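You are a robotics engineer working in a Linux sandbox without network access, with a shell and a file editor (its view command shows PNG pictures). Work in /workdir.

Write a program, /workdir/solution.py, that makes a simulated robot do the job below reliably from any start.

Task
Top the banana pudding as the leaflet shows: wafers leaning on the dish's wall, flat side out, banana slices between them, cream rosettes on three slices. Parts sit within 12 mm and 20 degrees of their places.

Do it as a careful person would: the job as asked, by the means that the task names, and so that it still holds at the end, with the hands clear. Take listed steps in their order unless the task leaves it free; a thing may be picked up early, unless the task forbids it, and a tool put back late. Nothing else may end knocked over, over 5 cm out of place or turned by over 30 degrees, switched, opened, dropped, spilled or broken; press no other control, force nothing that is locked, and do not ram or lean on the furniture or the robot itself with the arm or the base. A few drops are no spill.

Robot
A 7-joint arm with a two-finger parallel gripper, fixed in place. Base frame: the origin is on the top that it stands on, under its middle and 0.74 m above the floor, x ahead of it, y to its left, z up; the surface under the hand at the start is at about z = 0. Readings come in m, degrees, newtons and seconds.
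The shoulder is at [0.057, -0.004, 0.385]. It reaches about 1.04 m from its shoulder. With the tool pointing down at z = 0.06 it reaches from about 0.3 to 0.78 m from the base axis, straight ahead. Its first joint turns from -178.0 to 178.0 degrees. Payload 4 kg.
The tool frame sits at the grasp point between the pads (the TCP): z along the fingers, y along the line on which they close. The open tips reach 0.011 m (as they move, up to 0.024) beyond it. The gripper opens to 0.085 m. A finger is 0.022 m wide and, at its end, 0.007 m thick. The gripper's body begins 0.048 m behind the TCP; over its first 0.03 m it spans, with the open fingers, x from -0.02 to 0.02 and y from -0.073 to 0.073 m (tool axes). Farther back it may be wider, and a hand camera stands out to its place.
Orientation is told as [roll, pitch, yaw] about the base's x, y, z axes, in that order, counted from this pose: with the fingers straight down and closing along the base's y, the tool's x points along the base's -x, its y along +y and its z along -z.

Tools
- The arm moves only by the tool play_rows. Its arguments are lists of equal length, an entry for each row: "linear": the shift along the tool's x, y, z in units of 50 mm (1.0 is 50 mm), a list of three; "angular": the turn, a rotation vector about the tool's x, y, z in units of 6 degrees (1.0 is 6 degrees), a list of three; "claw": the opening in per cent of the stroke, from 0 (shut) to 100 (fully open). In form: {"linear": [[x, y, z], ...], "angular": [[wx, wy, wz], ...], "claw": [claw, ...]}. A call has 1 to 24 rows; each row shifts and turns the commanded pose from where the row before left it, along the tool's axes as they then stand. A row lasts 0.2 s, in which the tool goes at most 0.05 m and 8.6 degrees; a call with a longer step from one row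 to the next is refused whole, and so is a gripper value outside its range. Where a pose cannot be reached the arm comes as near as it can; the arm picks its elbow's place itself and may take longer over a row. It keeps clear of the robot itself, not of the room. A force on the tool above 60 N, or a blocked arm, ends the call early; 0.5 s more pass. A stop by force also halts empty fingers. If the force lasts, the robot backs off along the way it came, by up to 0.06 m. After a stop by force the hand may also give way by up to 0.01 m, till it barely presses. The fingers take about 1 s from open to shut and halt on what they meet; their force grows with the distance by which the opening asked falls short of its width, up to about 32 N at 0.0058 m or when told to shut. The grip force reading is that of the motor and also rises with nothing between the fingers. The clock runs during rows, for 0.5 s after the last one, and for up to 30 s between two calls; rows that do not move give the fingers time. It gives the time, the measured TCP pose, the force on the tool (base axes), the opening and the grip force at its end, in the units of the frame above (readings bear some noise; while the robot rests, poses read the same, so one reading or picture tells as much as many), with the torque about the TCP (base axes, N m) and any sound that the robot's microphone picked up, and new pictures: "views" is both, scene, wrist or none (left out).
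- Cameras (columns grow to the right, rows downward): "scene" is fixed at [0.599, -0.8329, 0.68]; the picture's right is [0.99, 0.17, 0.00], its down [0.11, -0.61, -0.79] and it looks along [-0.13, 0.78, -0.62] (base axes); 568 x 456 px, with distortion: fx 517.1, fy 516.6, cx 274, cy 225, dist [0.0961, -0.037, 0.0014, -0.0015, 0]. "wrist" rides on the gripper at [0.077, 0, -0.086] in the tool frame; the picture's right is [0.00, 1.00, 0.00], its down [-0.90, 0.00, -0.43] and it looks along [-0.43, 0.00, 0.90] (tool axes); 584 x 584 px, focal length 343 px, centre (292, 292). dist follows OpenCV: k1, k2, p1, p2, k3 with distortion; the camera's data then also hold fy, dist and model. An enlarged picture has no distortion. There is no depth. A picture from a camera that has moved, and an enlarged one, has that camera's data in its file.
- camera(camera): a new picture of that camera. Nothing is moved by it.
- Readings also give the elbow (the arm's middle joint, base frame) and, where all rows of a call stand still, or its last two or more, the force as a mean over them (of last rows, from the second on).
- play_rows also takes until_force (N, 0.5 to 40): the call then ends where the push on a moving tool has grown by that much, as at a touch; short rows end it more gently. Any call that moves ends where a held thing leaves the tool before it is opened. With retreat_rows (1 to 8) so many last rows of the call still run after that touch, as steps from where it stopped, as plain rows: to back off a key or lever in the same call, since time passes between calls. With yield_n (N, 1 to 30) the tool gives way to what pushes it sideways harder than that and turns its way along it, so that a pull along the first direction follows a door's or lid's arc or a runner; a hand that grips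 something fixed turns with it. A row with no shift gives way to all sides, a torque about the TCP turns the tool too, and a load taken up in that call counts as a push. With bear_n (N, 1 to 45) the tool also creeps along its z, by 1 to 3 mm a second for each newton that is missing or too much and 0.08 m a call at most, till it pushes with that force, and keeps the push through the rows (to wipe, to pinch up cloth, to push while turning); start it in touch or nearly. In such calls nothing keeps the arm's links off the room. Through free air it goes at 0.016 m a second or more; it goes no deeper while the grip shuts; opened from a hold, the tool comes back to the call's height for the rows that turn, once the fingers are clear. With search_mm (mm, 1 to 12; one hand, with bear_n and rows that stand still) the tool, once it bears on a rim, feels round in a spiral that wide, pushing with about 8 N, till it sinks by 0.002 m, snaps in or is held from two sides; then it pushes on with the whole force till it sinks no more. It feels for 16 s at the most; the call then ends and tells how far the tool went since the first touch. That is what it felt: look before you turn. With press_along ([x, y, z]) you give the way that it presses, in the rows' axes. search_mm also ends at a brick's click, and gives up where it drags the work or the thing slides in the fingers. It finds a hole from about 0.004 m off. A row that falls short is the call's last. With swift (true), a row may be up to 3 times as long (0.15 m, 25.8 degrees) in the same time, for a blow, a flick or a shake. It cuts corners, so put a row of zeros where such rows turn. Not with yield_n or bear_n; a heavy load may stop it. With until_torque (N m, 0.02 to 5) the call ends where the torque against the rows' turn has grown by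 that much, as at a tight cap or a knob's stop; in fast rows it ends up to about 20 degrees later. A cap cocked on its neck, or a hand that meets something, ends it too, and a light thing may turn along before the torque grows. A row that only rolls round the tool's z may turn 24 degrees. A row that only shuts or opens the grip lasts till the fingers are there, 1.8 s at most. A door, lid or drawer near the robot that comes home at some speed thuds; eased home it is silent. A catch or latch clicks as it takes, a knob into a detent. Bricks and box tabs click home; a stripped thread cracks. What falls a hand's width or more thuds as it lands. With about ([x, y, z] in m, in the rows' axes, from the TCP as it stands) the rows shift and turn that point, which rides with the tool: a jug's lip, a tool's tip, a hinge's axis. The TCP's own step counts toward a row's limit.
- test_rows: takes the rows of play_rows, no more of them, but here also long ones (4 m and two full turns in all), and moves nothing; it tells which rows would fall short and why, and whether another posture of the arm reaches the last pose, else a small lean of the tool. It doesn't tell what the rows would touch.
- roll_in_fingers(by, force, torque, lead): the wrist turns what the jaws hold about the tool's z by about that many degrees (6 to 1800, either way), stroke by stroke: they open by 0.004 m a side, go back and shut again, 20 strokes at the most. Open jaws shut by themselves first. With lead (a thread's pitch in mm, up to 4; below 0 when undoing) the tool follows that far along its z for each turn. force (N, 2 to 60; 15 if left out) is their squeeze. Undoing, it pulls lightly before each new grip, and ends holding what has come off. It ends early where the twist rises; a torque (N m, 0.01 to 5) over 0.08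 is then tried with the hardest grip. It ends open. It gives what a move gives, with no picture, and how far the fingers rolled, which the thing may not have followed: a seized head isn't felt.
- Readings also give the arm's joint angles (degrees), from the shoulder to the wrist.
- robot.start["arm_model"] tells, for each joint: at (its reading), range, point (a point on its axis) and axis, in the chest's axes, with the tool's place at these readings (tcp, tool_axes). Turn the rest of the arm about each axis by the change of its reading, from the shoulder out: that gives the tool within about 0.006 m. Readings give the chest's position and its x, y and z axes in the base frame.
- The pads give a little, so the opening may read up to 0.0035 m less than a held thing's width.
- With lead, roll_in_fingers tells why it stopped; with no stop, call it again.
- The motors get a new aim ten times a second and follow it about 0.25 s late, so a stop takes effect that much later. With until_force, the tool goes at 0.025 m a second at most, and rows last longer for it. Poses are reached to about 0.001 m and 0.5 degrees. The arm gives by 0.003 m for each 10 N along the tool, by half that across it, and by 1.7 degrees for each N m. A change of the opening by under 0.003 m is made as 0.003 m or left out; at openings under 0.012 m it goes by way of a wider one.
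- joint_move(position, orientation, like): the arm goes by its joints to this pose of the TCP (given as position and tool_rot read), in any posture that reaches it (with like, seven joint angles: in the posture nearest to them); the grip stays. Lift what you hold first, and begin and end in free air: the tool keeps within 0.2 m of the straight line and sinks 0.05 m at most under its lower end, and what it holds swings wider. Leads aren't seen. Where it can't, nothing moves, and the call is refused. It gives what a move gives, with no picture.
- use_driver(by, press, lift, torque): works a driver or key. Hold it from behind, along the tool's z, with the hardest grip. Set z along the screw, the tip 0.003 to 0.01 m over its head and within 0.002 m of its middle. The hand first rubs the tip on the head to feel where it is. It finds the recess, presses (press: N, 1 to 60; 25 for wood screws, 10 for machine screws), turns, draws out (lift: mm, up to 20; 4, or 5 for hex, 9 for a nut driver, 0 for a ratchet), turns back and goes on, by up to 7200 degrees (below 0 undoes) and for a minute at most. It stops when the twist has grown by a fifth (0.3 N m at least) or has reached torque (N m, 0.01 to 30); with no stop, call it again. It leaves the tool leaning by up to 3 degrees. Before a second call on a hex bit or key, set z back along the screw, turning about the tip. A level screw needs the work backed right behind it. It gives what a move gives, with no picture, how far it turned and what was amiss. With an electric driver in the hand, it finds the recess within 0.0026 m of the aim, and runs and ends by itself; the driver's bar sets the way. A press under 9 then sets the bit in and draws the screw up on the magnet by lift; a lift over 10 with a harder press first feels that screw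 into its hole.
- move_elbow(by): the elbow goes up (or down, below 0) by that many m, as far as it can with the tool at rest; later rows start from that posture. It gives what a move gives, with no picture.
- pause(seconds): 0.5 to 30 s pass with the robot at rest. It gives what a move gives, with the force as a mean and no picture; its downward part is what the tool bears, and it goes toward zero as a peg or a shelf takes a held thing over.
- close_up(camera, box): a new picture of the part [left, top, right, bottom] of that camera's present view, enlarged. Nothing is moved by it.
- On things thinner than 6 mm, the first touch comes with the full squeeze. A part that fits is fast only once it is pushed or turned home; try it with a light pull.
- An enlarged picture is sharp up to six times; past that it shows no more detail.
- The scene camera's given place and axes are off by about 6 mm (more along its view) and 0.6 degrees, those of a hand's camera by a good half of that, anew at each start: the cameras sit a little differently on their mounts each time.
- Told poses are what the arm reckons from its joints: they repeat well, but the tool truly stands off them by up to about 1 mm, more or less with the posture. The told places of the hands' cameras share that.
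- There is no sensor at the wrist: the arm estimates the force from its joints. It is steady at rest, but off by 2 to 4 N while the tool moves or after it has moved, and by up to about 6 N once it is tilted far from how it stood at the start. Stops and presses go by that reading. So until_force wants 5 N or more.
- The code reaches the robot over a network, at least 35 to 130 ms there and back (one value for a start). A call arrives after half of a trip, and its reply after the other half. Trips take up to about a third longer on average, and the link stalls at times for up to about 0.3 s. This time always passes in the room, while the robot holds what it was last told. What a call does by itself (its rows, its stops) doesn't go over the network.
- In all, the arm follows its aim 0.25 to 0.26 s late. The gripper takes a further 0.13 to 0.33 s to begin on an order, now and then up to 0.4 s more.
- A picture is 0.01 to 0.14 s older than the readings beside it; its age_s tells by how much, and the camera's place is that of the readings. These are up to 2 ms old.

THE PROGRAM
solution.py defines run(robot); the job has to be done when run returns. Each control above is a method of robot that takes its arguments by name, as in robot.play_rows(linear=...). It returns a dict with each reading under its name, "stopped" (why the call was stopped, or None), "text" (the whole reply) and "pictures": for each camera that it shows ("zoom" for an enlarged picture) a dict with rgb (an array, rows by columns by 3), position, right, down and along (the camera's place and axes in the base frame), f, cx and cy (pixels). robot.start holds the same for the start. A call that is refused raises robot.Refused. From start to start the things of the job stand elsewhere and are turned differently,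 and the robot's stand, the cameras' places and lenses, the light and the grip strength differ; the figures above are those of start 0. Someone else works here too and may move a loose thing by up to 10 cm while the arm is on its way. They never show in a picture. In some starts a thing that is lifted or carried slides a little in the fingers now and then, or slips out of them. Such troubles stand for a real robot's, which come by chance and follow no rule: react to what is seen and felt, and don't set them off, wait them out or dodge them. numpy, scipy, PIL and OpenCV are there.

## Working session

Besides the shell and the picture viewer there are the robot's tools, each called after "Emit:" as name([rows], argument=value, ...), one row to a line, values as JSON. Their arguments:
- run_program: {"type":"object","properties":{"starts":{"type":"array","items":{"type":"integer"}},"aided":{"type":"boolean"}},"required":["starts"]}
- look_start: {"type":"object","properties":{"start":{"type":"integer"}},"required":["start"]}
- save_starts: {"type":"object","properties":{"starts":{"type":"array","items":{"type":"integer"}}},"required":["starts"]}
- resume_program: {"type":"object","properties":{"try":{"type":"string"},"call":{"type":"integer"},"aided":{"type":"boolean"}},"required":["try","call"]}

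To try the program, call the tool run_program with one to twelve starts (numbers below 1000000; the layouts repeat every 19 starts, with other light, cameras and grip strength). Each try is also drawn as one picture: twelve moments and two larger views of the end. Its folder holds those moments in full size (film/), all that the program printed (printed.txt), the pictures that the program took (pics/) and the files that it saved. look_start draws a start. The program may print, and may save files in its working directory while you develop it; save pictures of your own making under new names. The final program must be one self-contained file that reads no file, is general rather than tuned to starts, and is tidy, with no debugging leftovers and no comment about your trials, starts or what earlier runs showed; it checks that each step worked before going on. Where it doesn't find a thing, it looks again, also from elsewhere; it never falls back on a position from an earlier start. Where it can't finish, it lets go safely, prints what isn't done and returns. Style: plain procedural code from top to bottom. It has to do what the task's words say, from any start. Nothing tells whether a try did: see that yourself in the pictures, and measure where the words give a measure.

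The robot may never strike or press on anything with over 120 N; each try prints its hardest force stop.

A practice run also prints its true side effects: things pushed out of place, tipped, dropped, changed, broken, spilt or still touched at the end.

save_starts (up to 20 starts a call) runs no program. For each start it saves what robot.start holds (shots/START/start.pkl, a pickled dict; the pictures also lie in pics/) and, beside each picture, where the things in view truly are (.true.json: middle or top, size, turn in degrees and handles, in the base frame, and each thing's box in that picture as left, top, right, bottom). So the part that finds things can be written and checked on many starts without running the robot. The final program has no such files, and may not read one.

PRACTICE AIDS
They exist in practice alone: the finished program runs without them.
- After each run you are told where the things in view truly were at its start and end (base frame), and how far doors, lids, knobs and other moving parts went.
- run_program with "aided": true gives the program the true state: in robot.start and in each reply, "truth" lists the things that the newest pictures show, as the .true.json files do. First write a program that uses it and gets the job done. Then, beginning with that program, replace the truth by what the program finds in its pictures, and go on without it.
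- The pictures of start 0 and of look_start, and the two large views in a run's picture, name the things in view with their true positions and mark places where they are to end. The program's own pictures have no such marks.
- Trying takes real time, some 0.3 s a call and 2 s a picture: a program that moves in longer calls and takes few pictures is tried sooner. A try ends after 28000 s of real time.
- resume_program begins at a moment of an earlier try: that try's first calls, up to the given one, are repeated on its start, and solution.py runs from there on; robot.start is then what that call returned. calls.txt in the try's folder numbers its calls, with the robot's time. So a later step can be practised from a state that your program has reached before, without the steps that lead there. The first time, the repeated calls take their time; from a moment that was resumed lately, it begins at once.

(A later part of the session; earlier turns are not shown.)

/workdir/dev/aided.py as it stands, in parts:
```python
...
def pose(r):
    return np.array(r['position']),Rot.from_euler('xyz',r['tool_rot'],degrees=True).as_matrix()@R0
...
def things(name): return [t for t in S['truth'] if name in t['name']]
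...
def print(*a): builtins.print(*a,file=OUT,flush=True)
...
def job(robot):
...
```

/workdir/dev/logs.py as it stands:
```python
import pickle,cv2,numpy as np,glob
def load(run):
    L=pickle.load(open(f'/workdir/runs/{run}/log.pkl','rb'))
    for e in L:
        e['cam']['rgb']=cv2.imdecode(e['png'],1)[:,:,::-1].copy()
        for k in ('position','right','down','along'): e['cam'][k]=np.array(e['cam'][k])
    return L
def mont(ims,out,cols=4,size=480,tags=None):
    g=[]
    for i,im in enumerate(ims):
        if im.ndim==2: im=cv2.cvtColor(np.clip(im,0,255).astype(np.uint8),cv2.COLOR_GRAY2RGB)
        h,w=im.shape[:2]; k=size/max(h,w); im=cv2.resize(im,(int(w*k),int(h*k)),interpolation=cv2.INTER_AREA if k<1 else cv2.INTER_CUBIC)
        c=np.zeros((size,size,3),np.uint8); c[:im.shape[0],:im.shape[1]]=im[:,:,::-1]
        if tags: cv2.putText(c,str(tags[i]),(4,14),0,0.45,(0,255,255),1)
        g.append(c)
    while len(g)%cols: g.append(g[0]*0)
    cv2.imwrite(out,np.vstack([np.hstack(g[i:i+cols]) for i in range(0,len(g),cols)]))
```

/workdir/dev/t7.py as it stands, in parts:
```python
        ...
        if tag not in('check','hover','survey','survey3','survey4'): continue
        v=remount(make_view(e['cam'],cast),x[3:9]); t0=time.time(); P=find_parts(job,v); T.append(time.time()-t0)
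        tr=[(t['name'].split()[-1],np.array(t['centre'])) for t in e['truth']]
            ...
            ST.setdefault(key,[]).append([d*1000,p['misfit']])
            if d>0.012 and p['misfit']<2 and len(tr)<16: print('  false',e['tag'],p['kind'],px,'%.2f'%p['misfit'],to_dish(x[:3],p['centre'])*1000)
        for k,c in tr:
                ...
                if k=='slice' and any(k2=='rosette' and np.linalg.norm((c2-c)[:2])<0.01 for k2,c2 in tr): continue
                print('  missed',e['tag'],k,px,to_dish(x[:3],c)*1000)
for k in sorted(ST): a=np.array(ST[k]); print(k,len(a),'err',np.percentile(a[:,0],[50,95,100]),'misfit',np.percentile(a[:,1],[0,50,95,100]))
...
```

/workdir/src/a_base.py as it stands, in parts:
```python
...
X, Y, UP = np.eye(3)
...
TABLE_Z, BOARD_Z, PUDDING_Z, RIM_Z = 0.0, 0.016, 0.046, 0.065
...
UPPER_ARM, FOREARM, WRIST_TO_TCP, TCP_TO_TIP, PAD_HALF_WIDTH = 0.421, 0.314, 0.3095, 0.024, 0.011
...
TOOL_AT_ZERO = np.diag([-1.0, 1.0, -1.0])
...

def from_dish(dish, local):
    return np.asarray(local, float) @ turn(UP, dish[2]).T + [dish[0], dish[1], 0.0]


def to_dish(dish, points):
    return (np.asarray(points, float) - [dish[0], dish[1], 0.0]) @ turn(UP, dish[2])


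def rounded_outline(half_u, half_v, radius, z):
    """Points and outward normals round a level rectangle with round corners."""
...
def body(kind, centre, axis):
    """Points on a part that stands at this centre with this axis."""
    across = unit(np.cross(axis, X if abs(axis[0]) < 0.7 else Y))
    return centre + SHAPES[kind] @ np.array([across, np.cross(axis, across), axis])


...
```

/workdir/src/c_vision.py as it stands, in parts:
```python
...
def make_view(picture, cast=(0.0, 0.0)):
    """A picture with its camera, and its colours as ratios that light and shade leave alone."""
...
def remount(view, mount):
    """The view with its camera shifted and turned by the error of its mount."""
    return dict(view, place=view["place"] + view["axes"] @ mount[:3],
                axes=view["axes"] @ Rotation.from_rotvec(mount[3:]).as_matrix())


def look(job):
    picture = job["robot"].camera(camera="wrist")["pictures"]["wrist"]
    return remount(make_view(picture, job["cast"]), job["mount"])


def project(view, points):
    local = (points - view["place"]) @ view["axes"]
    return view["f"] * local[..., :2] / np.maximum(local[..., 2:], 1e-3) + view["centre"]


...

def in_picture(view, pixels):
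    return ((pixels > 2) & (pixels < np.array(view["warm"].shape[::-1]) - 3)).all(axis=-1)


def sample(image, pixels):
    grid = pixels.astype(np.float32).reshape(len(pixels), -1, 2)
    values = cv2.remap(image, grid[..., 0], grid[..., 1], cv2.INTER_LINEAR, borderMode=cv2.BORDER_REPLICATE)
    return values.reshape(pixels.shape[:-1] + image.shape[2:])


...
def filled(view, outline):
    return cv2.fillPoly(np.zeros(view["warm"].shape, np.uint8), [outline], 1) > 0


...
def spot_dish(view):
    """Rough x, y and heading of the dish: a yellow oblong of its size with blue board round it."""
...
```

View /workdir/tmp/m1.png

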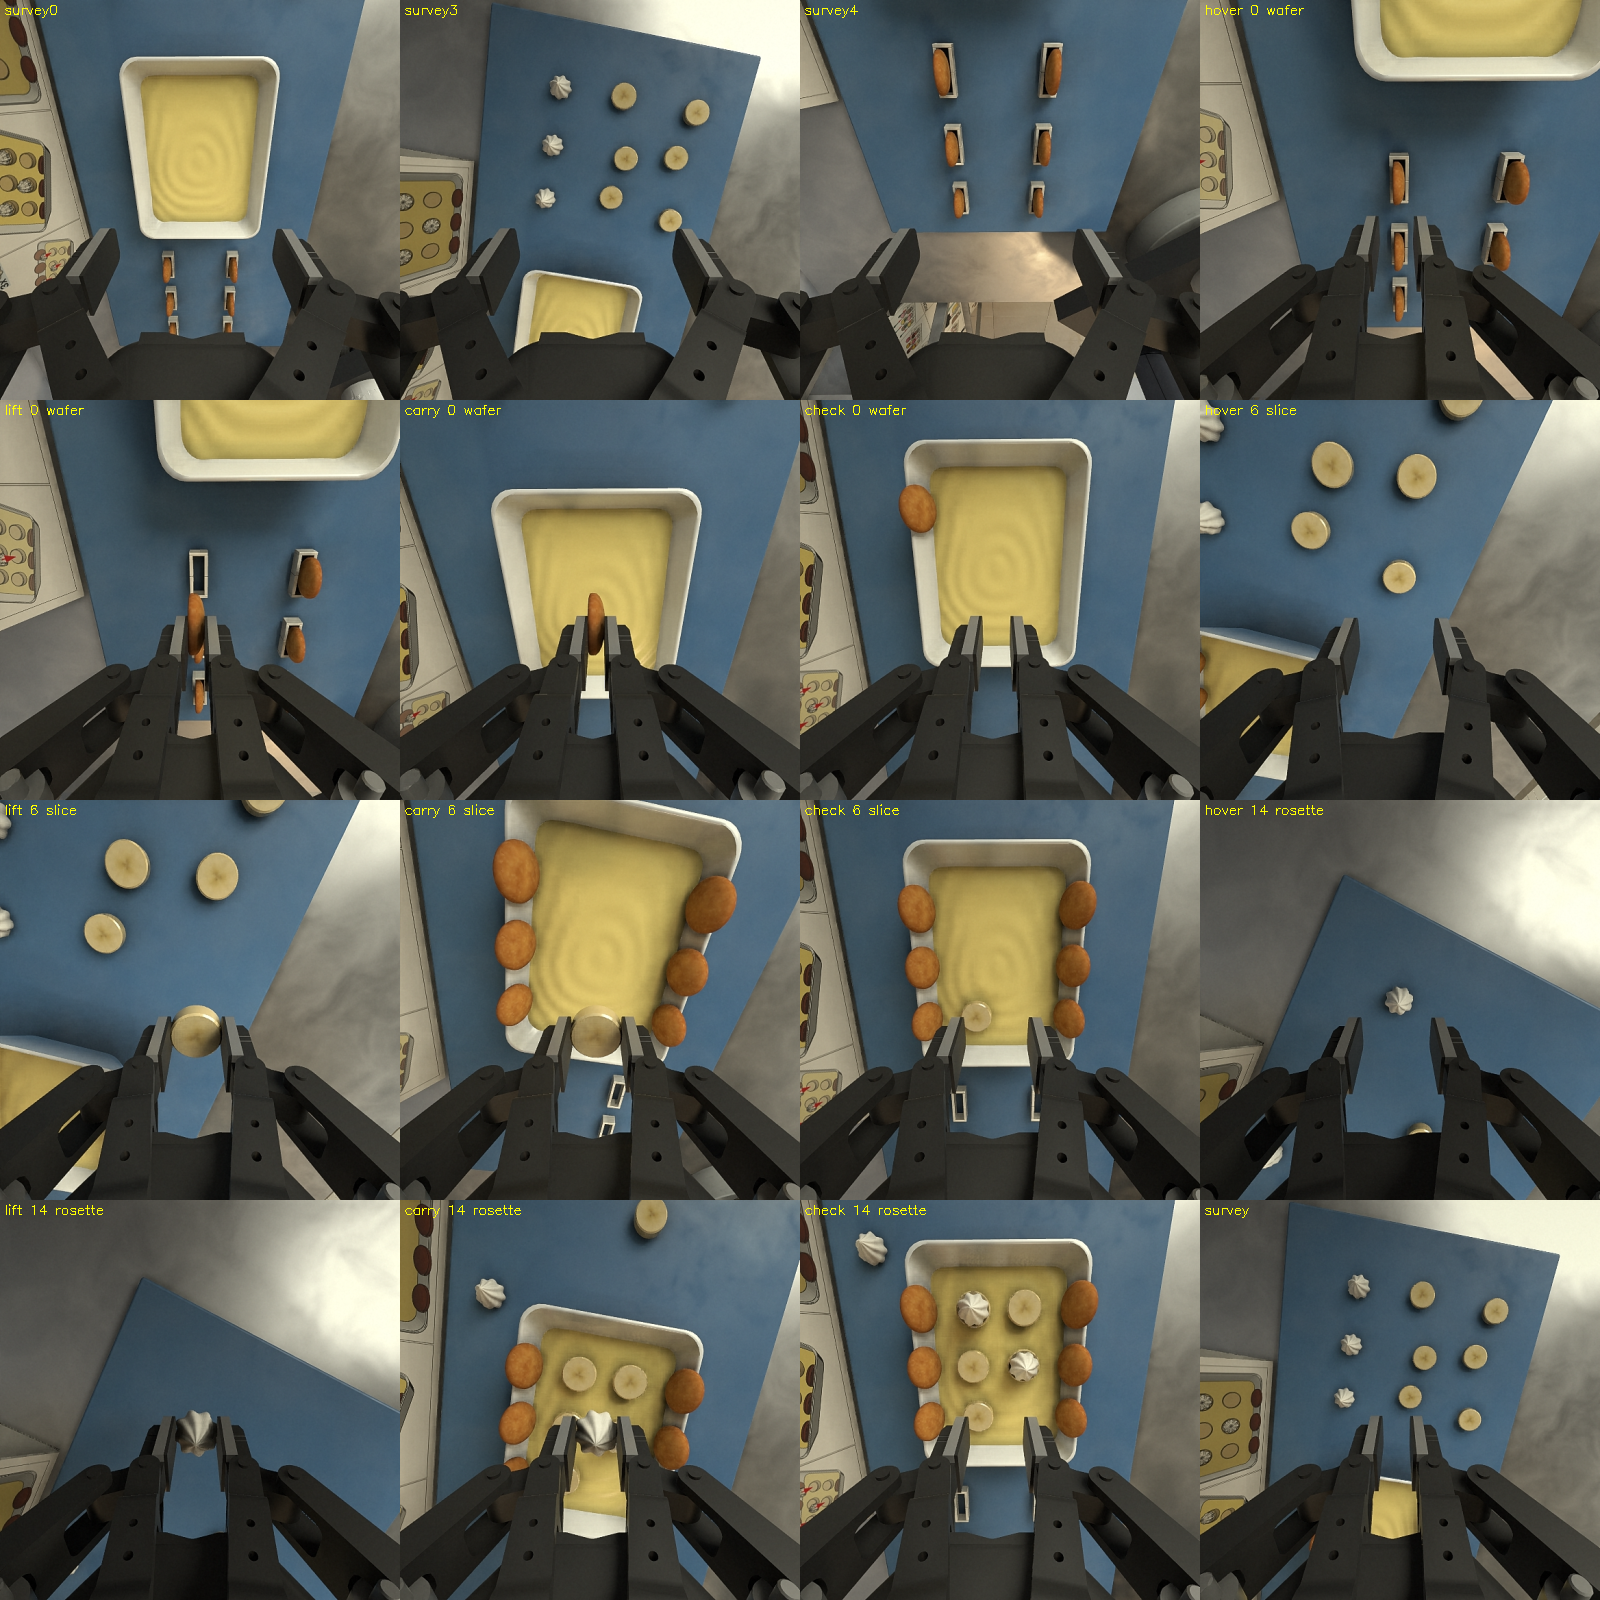

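```bash
cd /workdir; cat runs/*/out.txt runs/*/printed.txt 2>/dev/null | grep STOP | cut -c1-170 | sed 's/t=[0-9.]*//' | cut -c1-100 | sort | uniq -c | sort -rn | head; ls runs/014_start22; tail -3 runs/014_start22/calls.txt | cut -c1-300
python3 - <<'E'
import sys,pickle,json,glob; sys.path.insert(0,'dev')
from logs import *
exec(open('src/a_base.py').read()+open('src/c_vision.py').read())
ims=[]
for s in range(19):
    st=pickle.load(open(f'shots/{s}/start.pkl','rb'))
    v=make_view(st['pictures']['scene']); d=spot_dish(v)
    i,j=np.meshgrid(np.linspace(-0.25,0.25,500),np.linspace(0.34,0,340))
    P=from_dish(d,np.dstack([i,0.175+j*np.sin(np.radians(36)),j*np.cos(np.radians(36))]))
    ims.append(np.clip(sample(v['rgb'],project(v,P)),0,255).astype(np.uint8))
    print(s,np.round(d,2),end='; ')
g=[cv2.resize(i,(400,272)) for i in ims]+[np.zeros((272,400,3),np.uint8)]
cv2.imwrite('tmp/m1.png',np.vstack([np.hstack(g[i:i+4]) for i in range(0,20,4)])[:,:,::-1])
E
```

```text
      1 slice (27.5,) tilt 0: [29.44] 27.7/1.9 28.1/1.0 27.7/1.4 27.7/1.3 27.7/1.5 27.7/1.6 STOP stopped in 
      1   STOP  stopped in row 4: the held thing left the tool; the commanded pose is now the measured one [
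      1   STOP  stopped in row 1: the held thing left the tool; the commanded pose is now the measured one [
      1   STOP  stopped in row 10: the arm was blocked (arm near the robot's body); the commanded pose is  [
calls.txt
film
film.png
log.pkl
out.txt
pics
printed.txt
solution.py
327 341.9 s play_rows
328 343.3 s play_rows
329 343.4 s camera
0 [  0.53  -0.06 -45.37]; 1 [  0.53  -0.09 -44.59]; 2 [  0.52  -0.07 -45.2 ]; 3 [  0.54  -0.07 -44.96]; 4 [  0.53  -0.07 -44.89]; 5 [  0.54  -0.1  -44.5 ]; 6 [  0.54  -0.09 -45.08]; 7 [0.48 0.28 0.15]; 8 [  0.56  -0.1  -44.25]; 9 [0.39 0.32 0.49]; 10 [0.49 0.27 0.2 ]; 11 [  0.55  -0.08 -44.92]; 12 [  0.53  -0.08 -44.58]; 13 [  0.53  -0.06 -45.27]; 14 [  0.52  -0.08 -44.58]; 15 [  0.53  -0.05 -45.24]; 16 [  0.55  -0.07 -45.16]; 17 [  0.56  -0.1  -44.85]; 18 [  0.56  -0.12 -44.76]; 
```

View /workdir/tmp/m1.png

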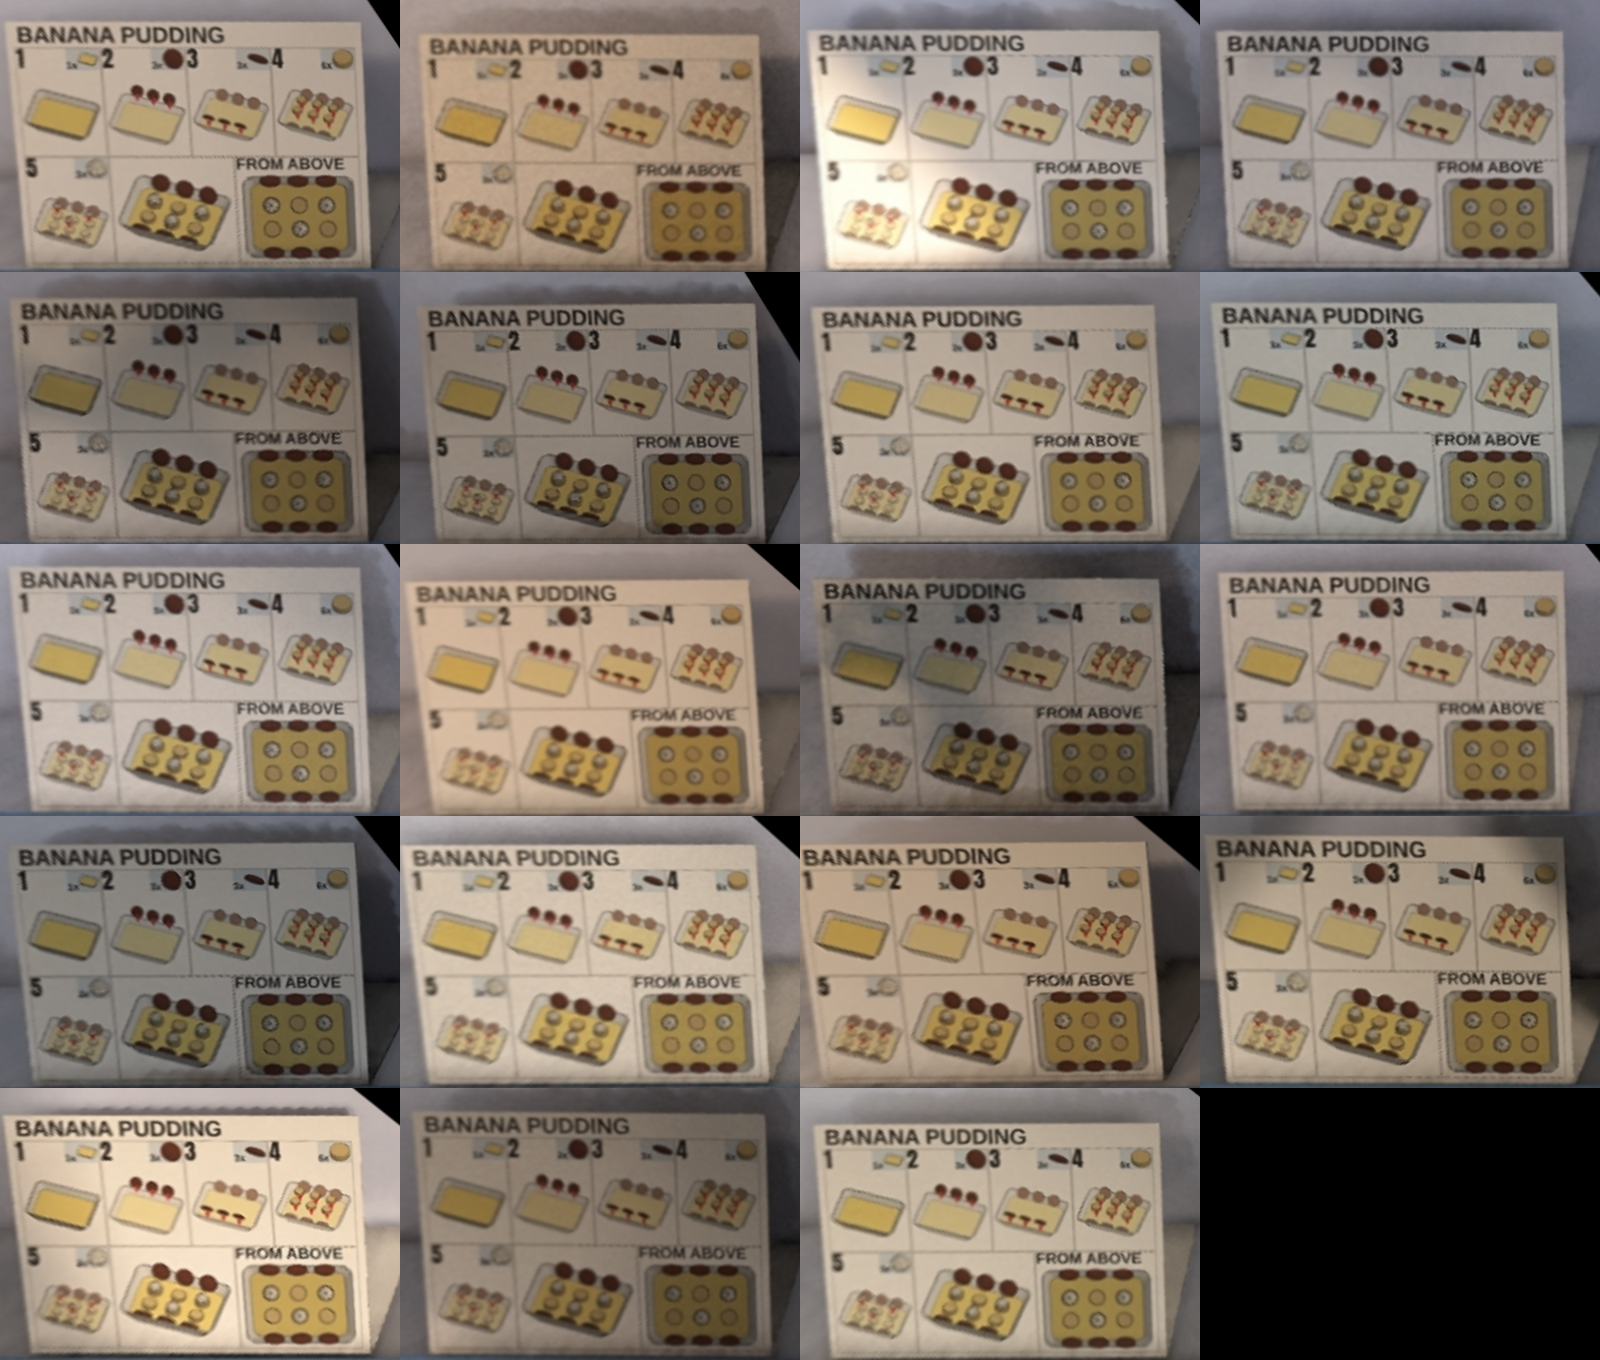

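```bash
cd /workdir; python3 - <<'E'
import re
s=open('src/c_vision.py').read()
old=s[s.index('def look(job):'):s.index('def project(')]
new='''def with_hand(view, reading):
    """The view with the pixels at which the finger tips and the palm begin to hide things."""
    here, axes = pose(reading)
    half = reading["gripper_width"] / 2 - 0.001
    corners = [[PAD_HALF_WIDTH, -half, TCP_TO_TIP], [PAD_HALF_WIDTH, half, TCP_TO_TIP], [0.025, 0, -0.045]]
    return dict(view, hand=project(view, here + corners @ axes.T))


def look(job):
    picture = job["robot"].camera(camera="wrist")["pictures"]["wrist"]
    return with_hand(remount(make_view(picture, job["cast"]), job["mount"]), job["reading"])


'''
s=s.replace(old,new)
old=s[s.index('def in_picture('):s.index('def sample(')]
new='''def in_sight(view, pixels):
    column, row = pixels[..., 0], pixels[..., 1]
    left, right, palm = view["hand"]
    hidden = (row > palm[1]) | ((row > left[1] - 3) & ((column < left[0]) | (column > right[0])))
    return ~hidden & (column > 2) & (column < view["warm"].shape[1] - 3) & (row > 2)


'''
s=s.replace(old,new).replace('in_picture','in_sight')
open('src/c_vision.py','w').write(s)
s=open('src/a_base.py').read()
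s=s.replace('''def from_dish(''','''def pose(reading):
    """Place and axes of the tool."""
    axes = Rotation.from_euler("xyz", reading["tool_rot"], degrees=True).as_matrix() @ TOOL_AT_ZERO
    return np.array(reading["position"], float), axes


def from_dish(''')
open('src/a_base.py','w').write(s)
s=open('dev/t7.py').read()
s=s.replace("v=remount(make_view(e['cam'],cast),x[3:9]); t0","v=with_hand(remount(make_view(e['cam'],cast),x[3:9]),e['r']); t0")
s=s.replace("if d>0.012 and p['misfit']<2 and len(tr)<16: print","if d>0.012 and p['misfit']<1.5 and len(tr)<16: print")
s=s.replace("print('  missed',e['tag'],k,px,to_dish(x[:3],c)*1000)","print('  missed',e['tag'],k,px,to_dish(x[:3],c)*1000); X0,Y0=px.astype(int); MI.append(v['rgb'][max(0,Y0-60):Y0+60,max(0,X0-60):X0+60].astype(np.uint8)); MT.append(r[-7:]+' %.2f %d'%(v['warm'][Y0,X0],v['light'][Y0,X0]))")
s=s.replace("ST={};","ST={}; MI=[]; MT=[];")+"\nif MI: mont(MI[:24],'tmp/m1.png',6,200,MT)\n"
open('dev/t7.py','w').write(s)
E
(python3 dev/t7.py 0 2 > tmp/o1.txt &  python3 dev/t7.py 1 2 > tmp/o2.txt; wait); cut -c1-150 tmp/o1.txt tmp/o2.txt | head -90
```

```text
014_start1 [0.14 0.04]
  missed hover 8 slice slice [459.26 204.36] [319.76 -98.97  22.  ]
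014_start23 [0.09 0.02]
  missed hover 7 slice slice [539.57  89.48] [319.68 -98.19  22.  ]
014_start27 [ 0.04 -0.  ]
014_start31 [-0.01  0.01]
  missed hover 9 slice slice [450.39 256.82] [ 306.61 -109.29   22.  ]
  missed hover 10 slice slice [162.31 241.93] [307.1 -30.8  22. ]
014_start34 [0.03 0.  ]
  missed survey3 slice [439.15 167.58] [319.07 -99.93  22.  ]
  missed survey slice [435.1  164.59] [319.07 -99.93  22.  ]
012_start7 [-0.02 -0.03]
  missed hover 7 slice slice [528.18  78.54] [319.57 -98.97  22.  ]
012_start2 [-0.12 -0.06]
('rosette', 'board', 'FALSE', 'up') 18 err [179.6  316.14 383.75] misfit [1.95 3.65 8.16 8.44]
('rosette', 'board', 'ok', 'low') 2 err [1.04 1.57 1.63] misfit [0.45 0.52 0.59 0.59]
('rosette', 'board', 'ok', 'up') 111 err [0.91 1.51 1.62] misfit [0.28 0.53 0.79 0.96]
('rosette', 'dish', 'FALSE', 'up') 1 err [227.74 227.74 227.74] misfit [7.54 7.54 7.54 7.54]
('rosette', 'dish', 'ok', 'up') 21 err [0.98 1.44 1.51] misfit [0.23 0.54 1.15 1.76]
('rosette', 'table', 'FALSE', 'up') 1 err [269.67 269.67 269.67] misfit [8.93 8.93 8.93 8.93]
('slice', 'board', 'FALSE', 'up') 3 err [449.98 512.98 519.98] misfit [6.76 7.04 8.19 8.32]
('slice', 'board', 'ok', 'up') 179 err [0.91 1.79 6.24] misfit [0.2  0.35 0.61 9.45]
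('slice', 'dish', 'ok', 'low') 67 err [0.92 1.7  2.07] misfit [0. 0. 0. 0.]
('slice', 'dish', 'ok', 'up') 164 err [0.96 1.95 2.18] misfit [0. 0. 0. 0.]
('wafer', 'board', 'ok', 'low') 24 err [1.25 1.59 1.74] misfit [0.26 0.39 0.68 0.76]
('wafer', 'board', 'ok', 'up') 119 err [1.47 5.08 5.74] misfit [0.21 0.38 0.69 0.74]
('wafer', 'dish', 'FALSE', 'up') 1 err [35.24 35.24 35.24] misfit [3.15 3.15 3.15 3.15]
('wafer', 'dish', 'ok', 'up') 364 err [1.4  1.89 2.  ] misfit [0.16 0.34 0.72 0.83]
('wafer', 'table', 'FALSE', 'low') 4 err [19.61 19.99 20.03] misfit [1.28 1.55 1.67 1.69]
0.056237528334448346 0.11271786689758301
014_start22 [ 0.1  -0.01]
014_start25 [0.12 0.04]
014_start29 [0.04 0.01]
014_start32 [0.09 0.04]
014_start36 [-0.01 -0.04]
  missed survey3 slice [415.03 156.86] [325.38 -85.57  22.  ]
  missed survey slice [416.03 158.82] [325.38 -85.57  22.  ]
  missed hover 7 slice slice [524.02  50.27] [325.38 -85.57  22.  ]
012_start9 [0.06 0.01]
('rosette', 'board', 'FALSE', 'up') 5 err [169.12 386.58 391.02] misfit [1.45 3.09 3.59 3.68]
('rosette', 'board', 'ok', 'low') 1 err [2.15 2.15 2.15] misfit [0.45 0.45 0.45 0.45]
('rosette', 'board', 'ok', 'up') 98 err [1.21 2.02 2.23] misfit [0.27 0.43 0.58 0.66]
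('rosette', 'dish', 'FALSE', 'low') 1 err [156.22 156.22 156.22] misfit [4.3 4.3 4.3 4.3]
('rosette', 'dish', 'ok', 'up') 14 err [1.35 1.94 2.07] misfit [0.35 0.44 0.7  0.71]
('rosette', 'table', 'FALSE', 'up') 1 err [253.14 253.14 253.14] misfit [7.45 7.45 7.45 7.45]
('slice', 'board', 'ok', 'low') 3 err [1.04 1.15 1.16] misfit [0.34 0.42 1.56 1.68]
('slice', 'board', 'ok', 'up') 151 err [1.37 2.12 6.05] misfit [0.16 0.35 0.6  9.51]
('slice', 'dish', 'ok', 'low') 30 err [1.89 2.43 2.5 ] misfit [0. 0. 0. 0.]
('slice', 'dish', 'ok', 'up') 152 err [1.69 2.48 2.81] misfit [0. 0. 0. 0.]
('wafer', 'board', 'ok', 'low') 24 err [1.63 2.59 2.64] misfit [0.28 0.34 0.52 0.57]
('wafer', 'board', 'ok', 'up') 102 err [1.86 5.03 6.34] misfit [0.2  0.35 0.62 0.67]
('wafer', 'dish', 'ok', 'up') 296 err [1.77 2.38 2.79] misfit [0.17 0.32 0.62 0.75]
0.054407602732943504 0.10930323600769043
```

View /workdir/tmp/m1.png

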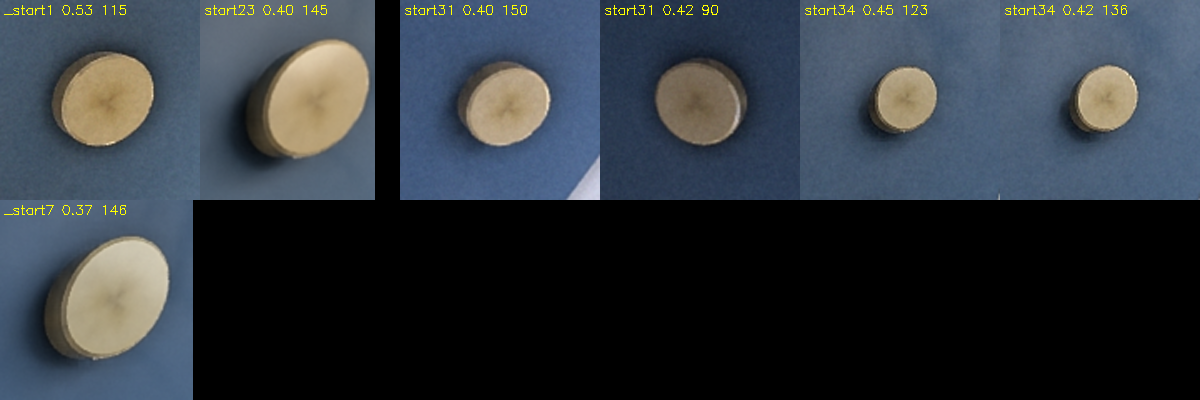

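```bash
cd /workdir; cat > dev/t8.py <<'E'
import sys,glob,pickle,time; sys.path.insert(0,'dev')
from logs import *
exec(open('src/a_base.py').read()+open('src/c_vision.py').read())
np.set_printoptions(precision=2,suppress=True,linewidth=220)
CAL=pickle.load(open('tmp/cal2.pkl','rb'))
for r in CAL:
    L=load(r); x=CAL[r]; ST={}
    v=remount(make_view(L[0]['cam']),x[3:9]); px=project(v,from_dish(x[:3],rounded_outline(0.06,0.04,0.01,PUDDING_Z)[0]))
    cast=(np.median(sample(v['warm'],px))-0.58,np.median(sample(v['red'],px))-0.12)
    for e in L:
        tag=e['tag'].split()[0]
        if tag not in('check','hover','survey','survey3','survey4'): continue
        v=with_hand(remount(make_view(e['cam'],cast),x[3:9]),e['r'])
        tr=[(t['name'].split()[-1],np.array(t['centre'])) for t in e['truth']]
        for k,c in tr:
            if k not in ('slice','rosette'): continue
            if k=='slice' and any(k2=='rosette' and np.linalg.norm((c2-c)[:2])<0.01 for k2,c2 in tr): continue
            P=project(v,body(k,c,UP))
            if not in_sight(v,P).all(): continue
            m=filled(v,cv2.convexHull(P.astype(np.int32))[:,0]); m=cv2.erode(m.astype(np.uint8),np.ones((5,5)))>0
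            ST.setdefault((k,c[2]>0.04),[]).append(np.median(v['warm'][m]))
    print(r,np.array(cast),*[(k[0][:2],int(k[1]),np.percentile(ST[k],[0,50,100])) for k in sorted(ST)])
E
python3 dev/t8.py | sed 's/array//g'
```

```text
014_start1 [0.14 0.04] ('ro', 0, ([-0.02,  0.03,  0.07])) ('ro', 1, ([0.08, 0.13, 0.13])) ('sl', 0, ([0.33, 0.38, 0.43])) ('sl', 1, ([0.43, 0.45, 0.46]))
014_start22 [ 0.1  -0.01] ('ro', 0, ([0.04, 0.06, 0.11])) ('ro', 1, ([0.14, 0.15, 0.19])) ('sl', 0, ([0.33, 0.39, 0.43])) ('sl', 1, ([0.42, 0.44, 0.45]))
014_start23 [0.09 0.02] ('ro', 0, ([0.04, 0.06, 0.07])) ('ro', 1, ([0.12, 0.13, 0.17])) ('sl', 0, ([0.3 , 0.41, 0.44])) ('sl', 1, ([0.43, 0.44, 0.45]))
014_start25 [0.12 0.04] ('ro', 0, ([0.05, 0.06, 0.07])) ('ro', 1, ([0.12, 0.13, 0.14])) ('sl', 0, ([0.39, 0.41, 0.44])) ('sl', 1, ([0.43, 0.44, 0.45]))
014_start27 [ 0.04 -0.  ] ('ro', 0, ([0.01, 0.04, 0.11])) ('ro', 1, ([0.09, 0.09, 0.15])) ('sl', 0, ([0.33, 0.38, 0.43])) ('sl', 1, ([0.4 , 0.45, 0.46]))
014_start29 [0.04 0.01] ('ro', 0, ([0.03, 0.08, 0.1 ])) ('ro', 1, ([0.11, 0.13, 0.19])) ('sl', 0, ([0.43, 0.45, 0.46])) ('sl', 1, ([0.44, 0.45, 0.46]))
014_start31 [-0.01  0.01] ('ro', 0, ([-0.02,  0.01,  0.03])) ('ro', 1, ([0.1 , 0.11, 0.11])) ('sl', 0, ([0.32, 0.37, 0.4 ])) ('sl', 1, ([0.42, 0.45, 0.47]))
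014_start32 [0.09 0.04] ('ro', 0, ([0.03, 0.07, 0.09])) ('ro', 1, ([0.16, 0.16, 0.16])) ('sl', 0, ([0.34, 0.42, 0.46])) ('sl', 1, ([0.44, 0.45, 0.46]))
014_start34 [0.03 0.  ] ('ro', 0, ([0.03, 0.04, 0.06])) ('ro', 1, ([0.13, 0.13, 0.14])) ('sl', 0, ([0.31, 0.38, 0.42])) ('sl', 1, ([0.41, 0.43, 0.44]))
014_start36 [-0.01 -0.04] ('ro', 0, ([0.02, 0.06, 0.07])) ('ro', 1, ([0.18, 0.18, 0.18])) ('sl', 0, ([0.16, 0.41, 0.43])) ('sl', 1, ([0.42, 0.44, 0.44]))
012_start7 [-0.02 -0.03] ('ro', 0, ([0.03, 0.05, 0.09])) ('ro', 1, ([0.14, 0.14, 0.16])) ('sl', 0, ([0.27, 0.4 , 0.43])) ('sl', 1, ([0.43, 0.44, 0.45]))
012_start9 [0.06 0.01] ('ro', 0, ([0.04, 0.06, 0.1 ])) ('ro', 1, ([0.12, 0.13, 0.18])) ('sl', 0, ([0.41, 0.43, 0.44])) ('sl', 1, ([0.42, 0.45, 0.46]))
012_start2 [-0.12 -0.06] ('ro', 0, ([0.16, 0.17, 0.2 ])) ('ro', 1, ([0.19, 0.2 , 0.22])) ('sl', 0, ([0.46, 0.5 , 0.52])) ('sl', 1, ([0.55, 0.57, 0.59]))
```

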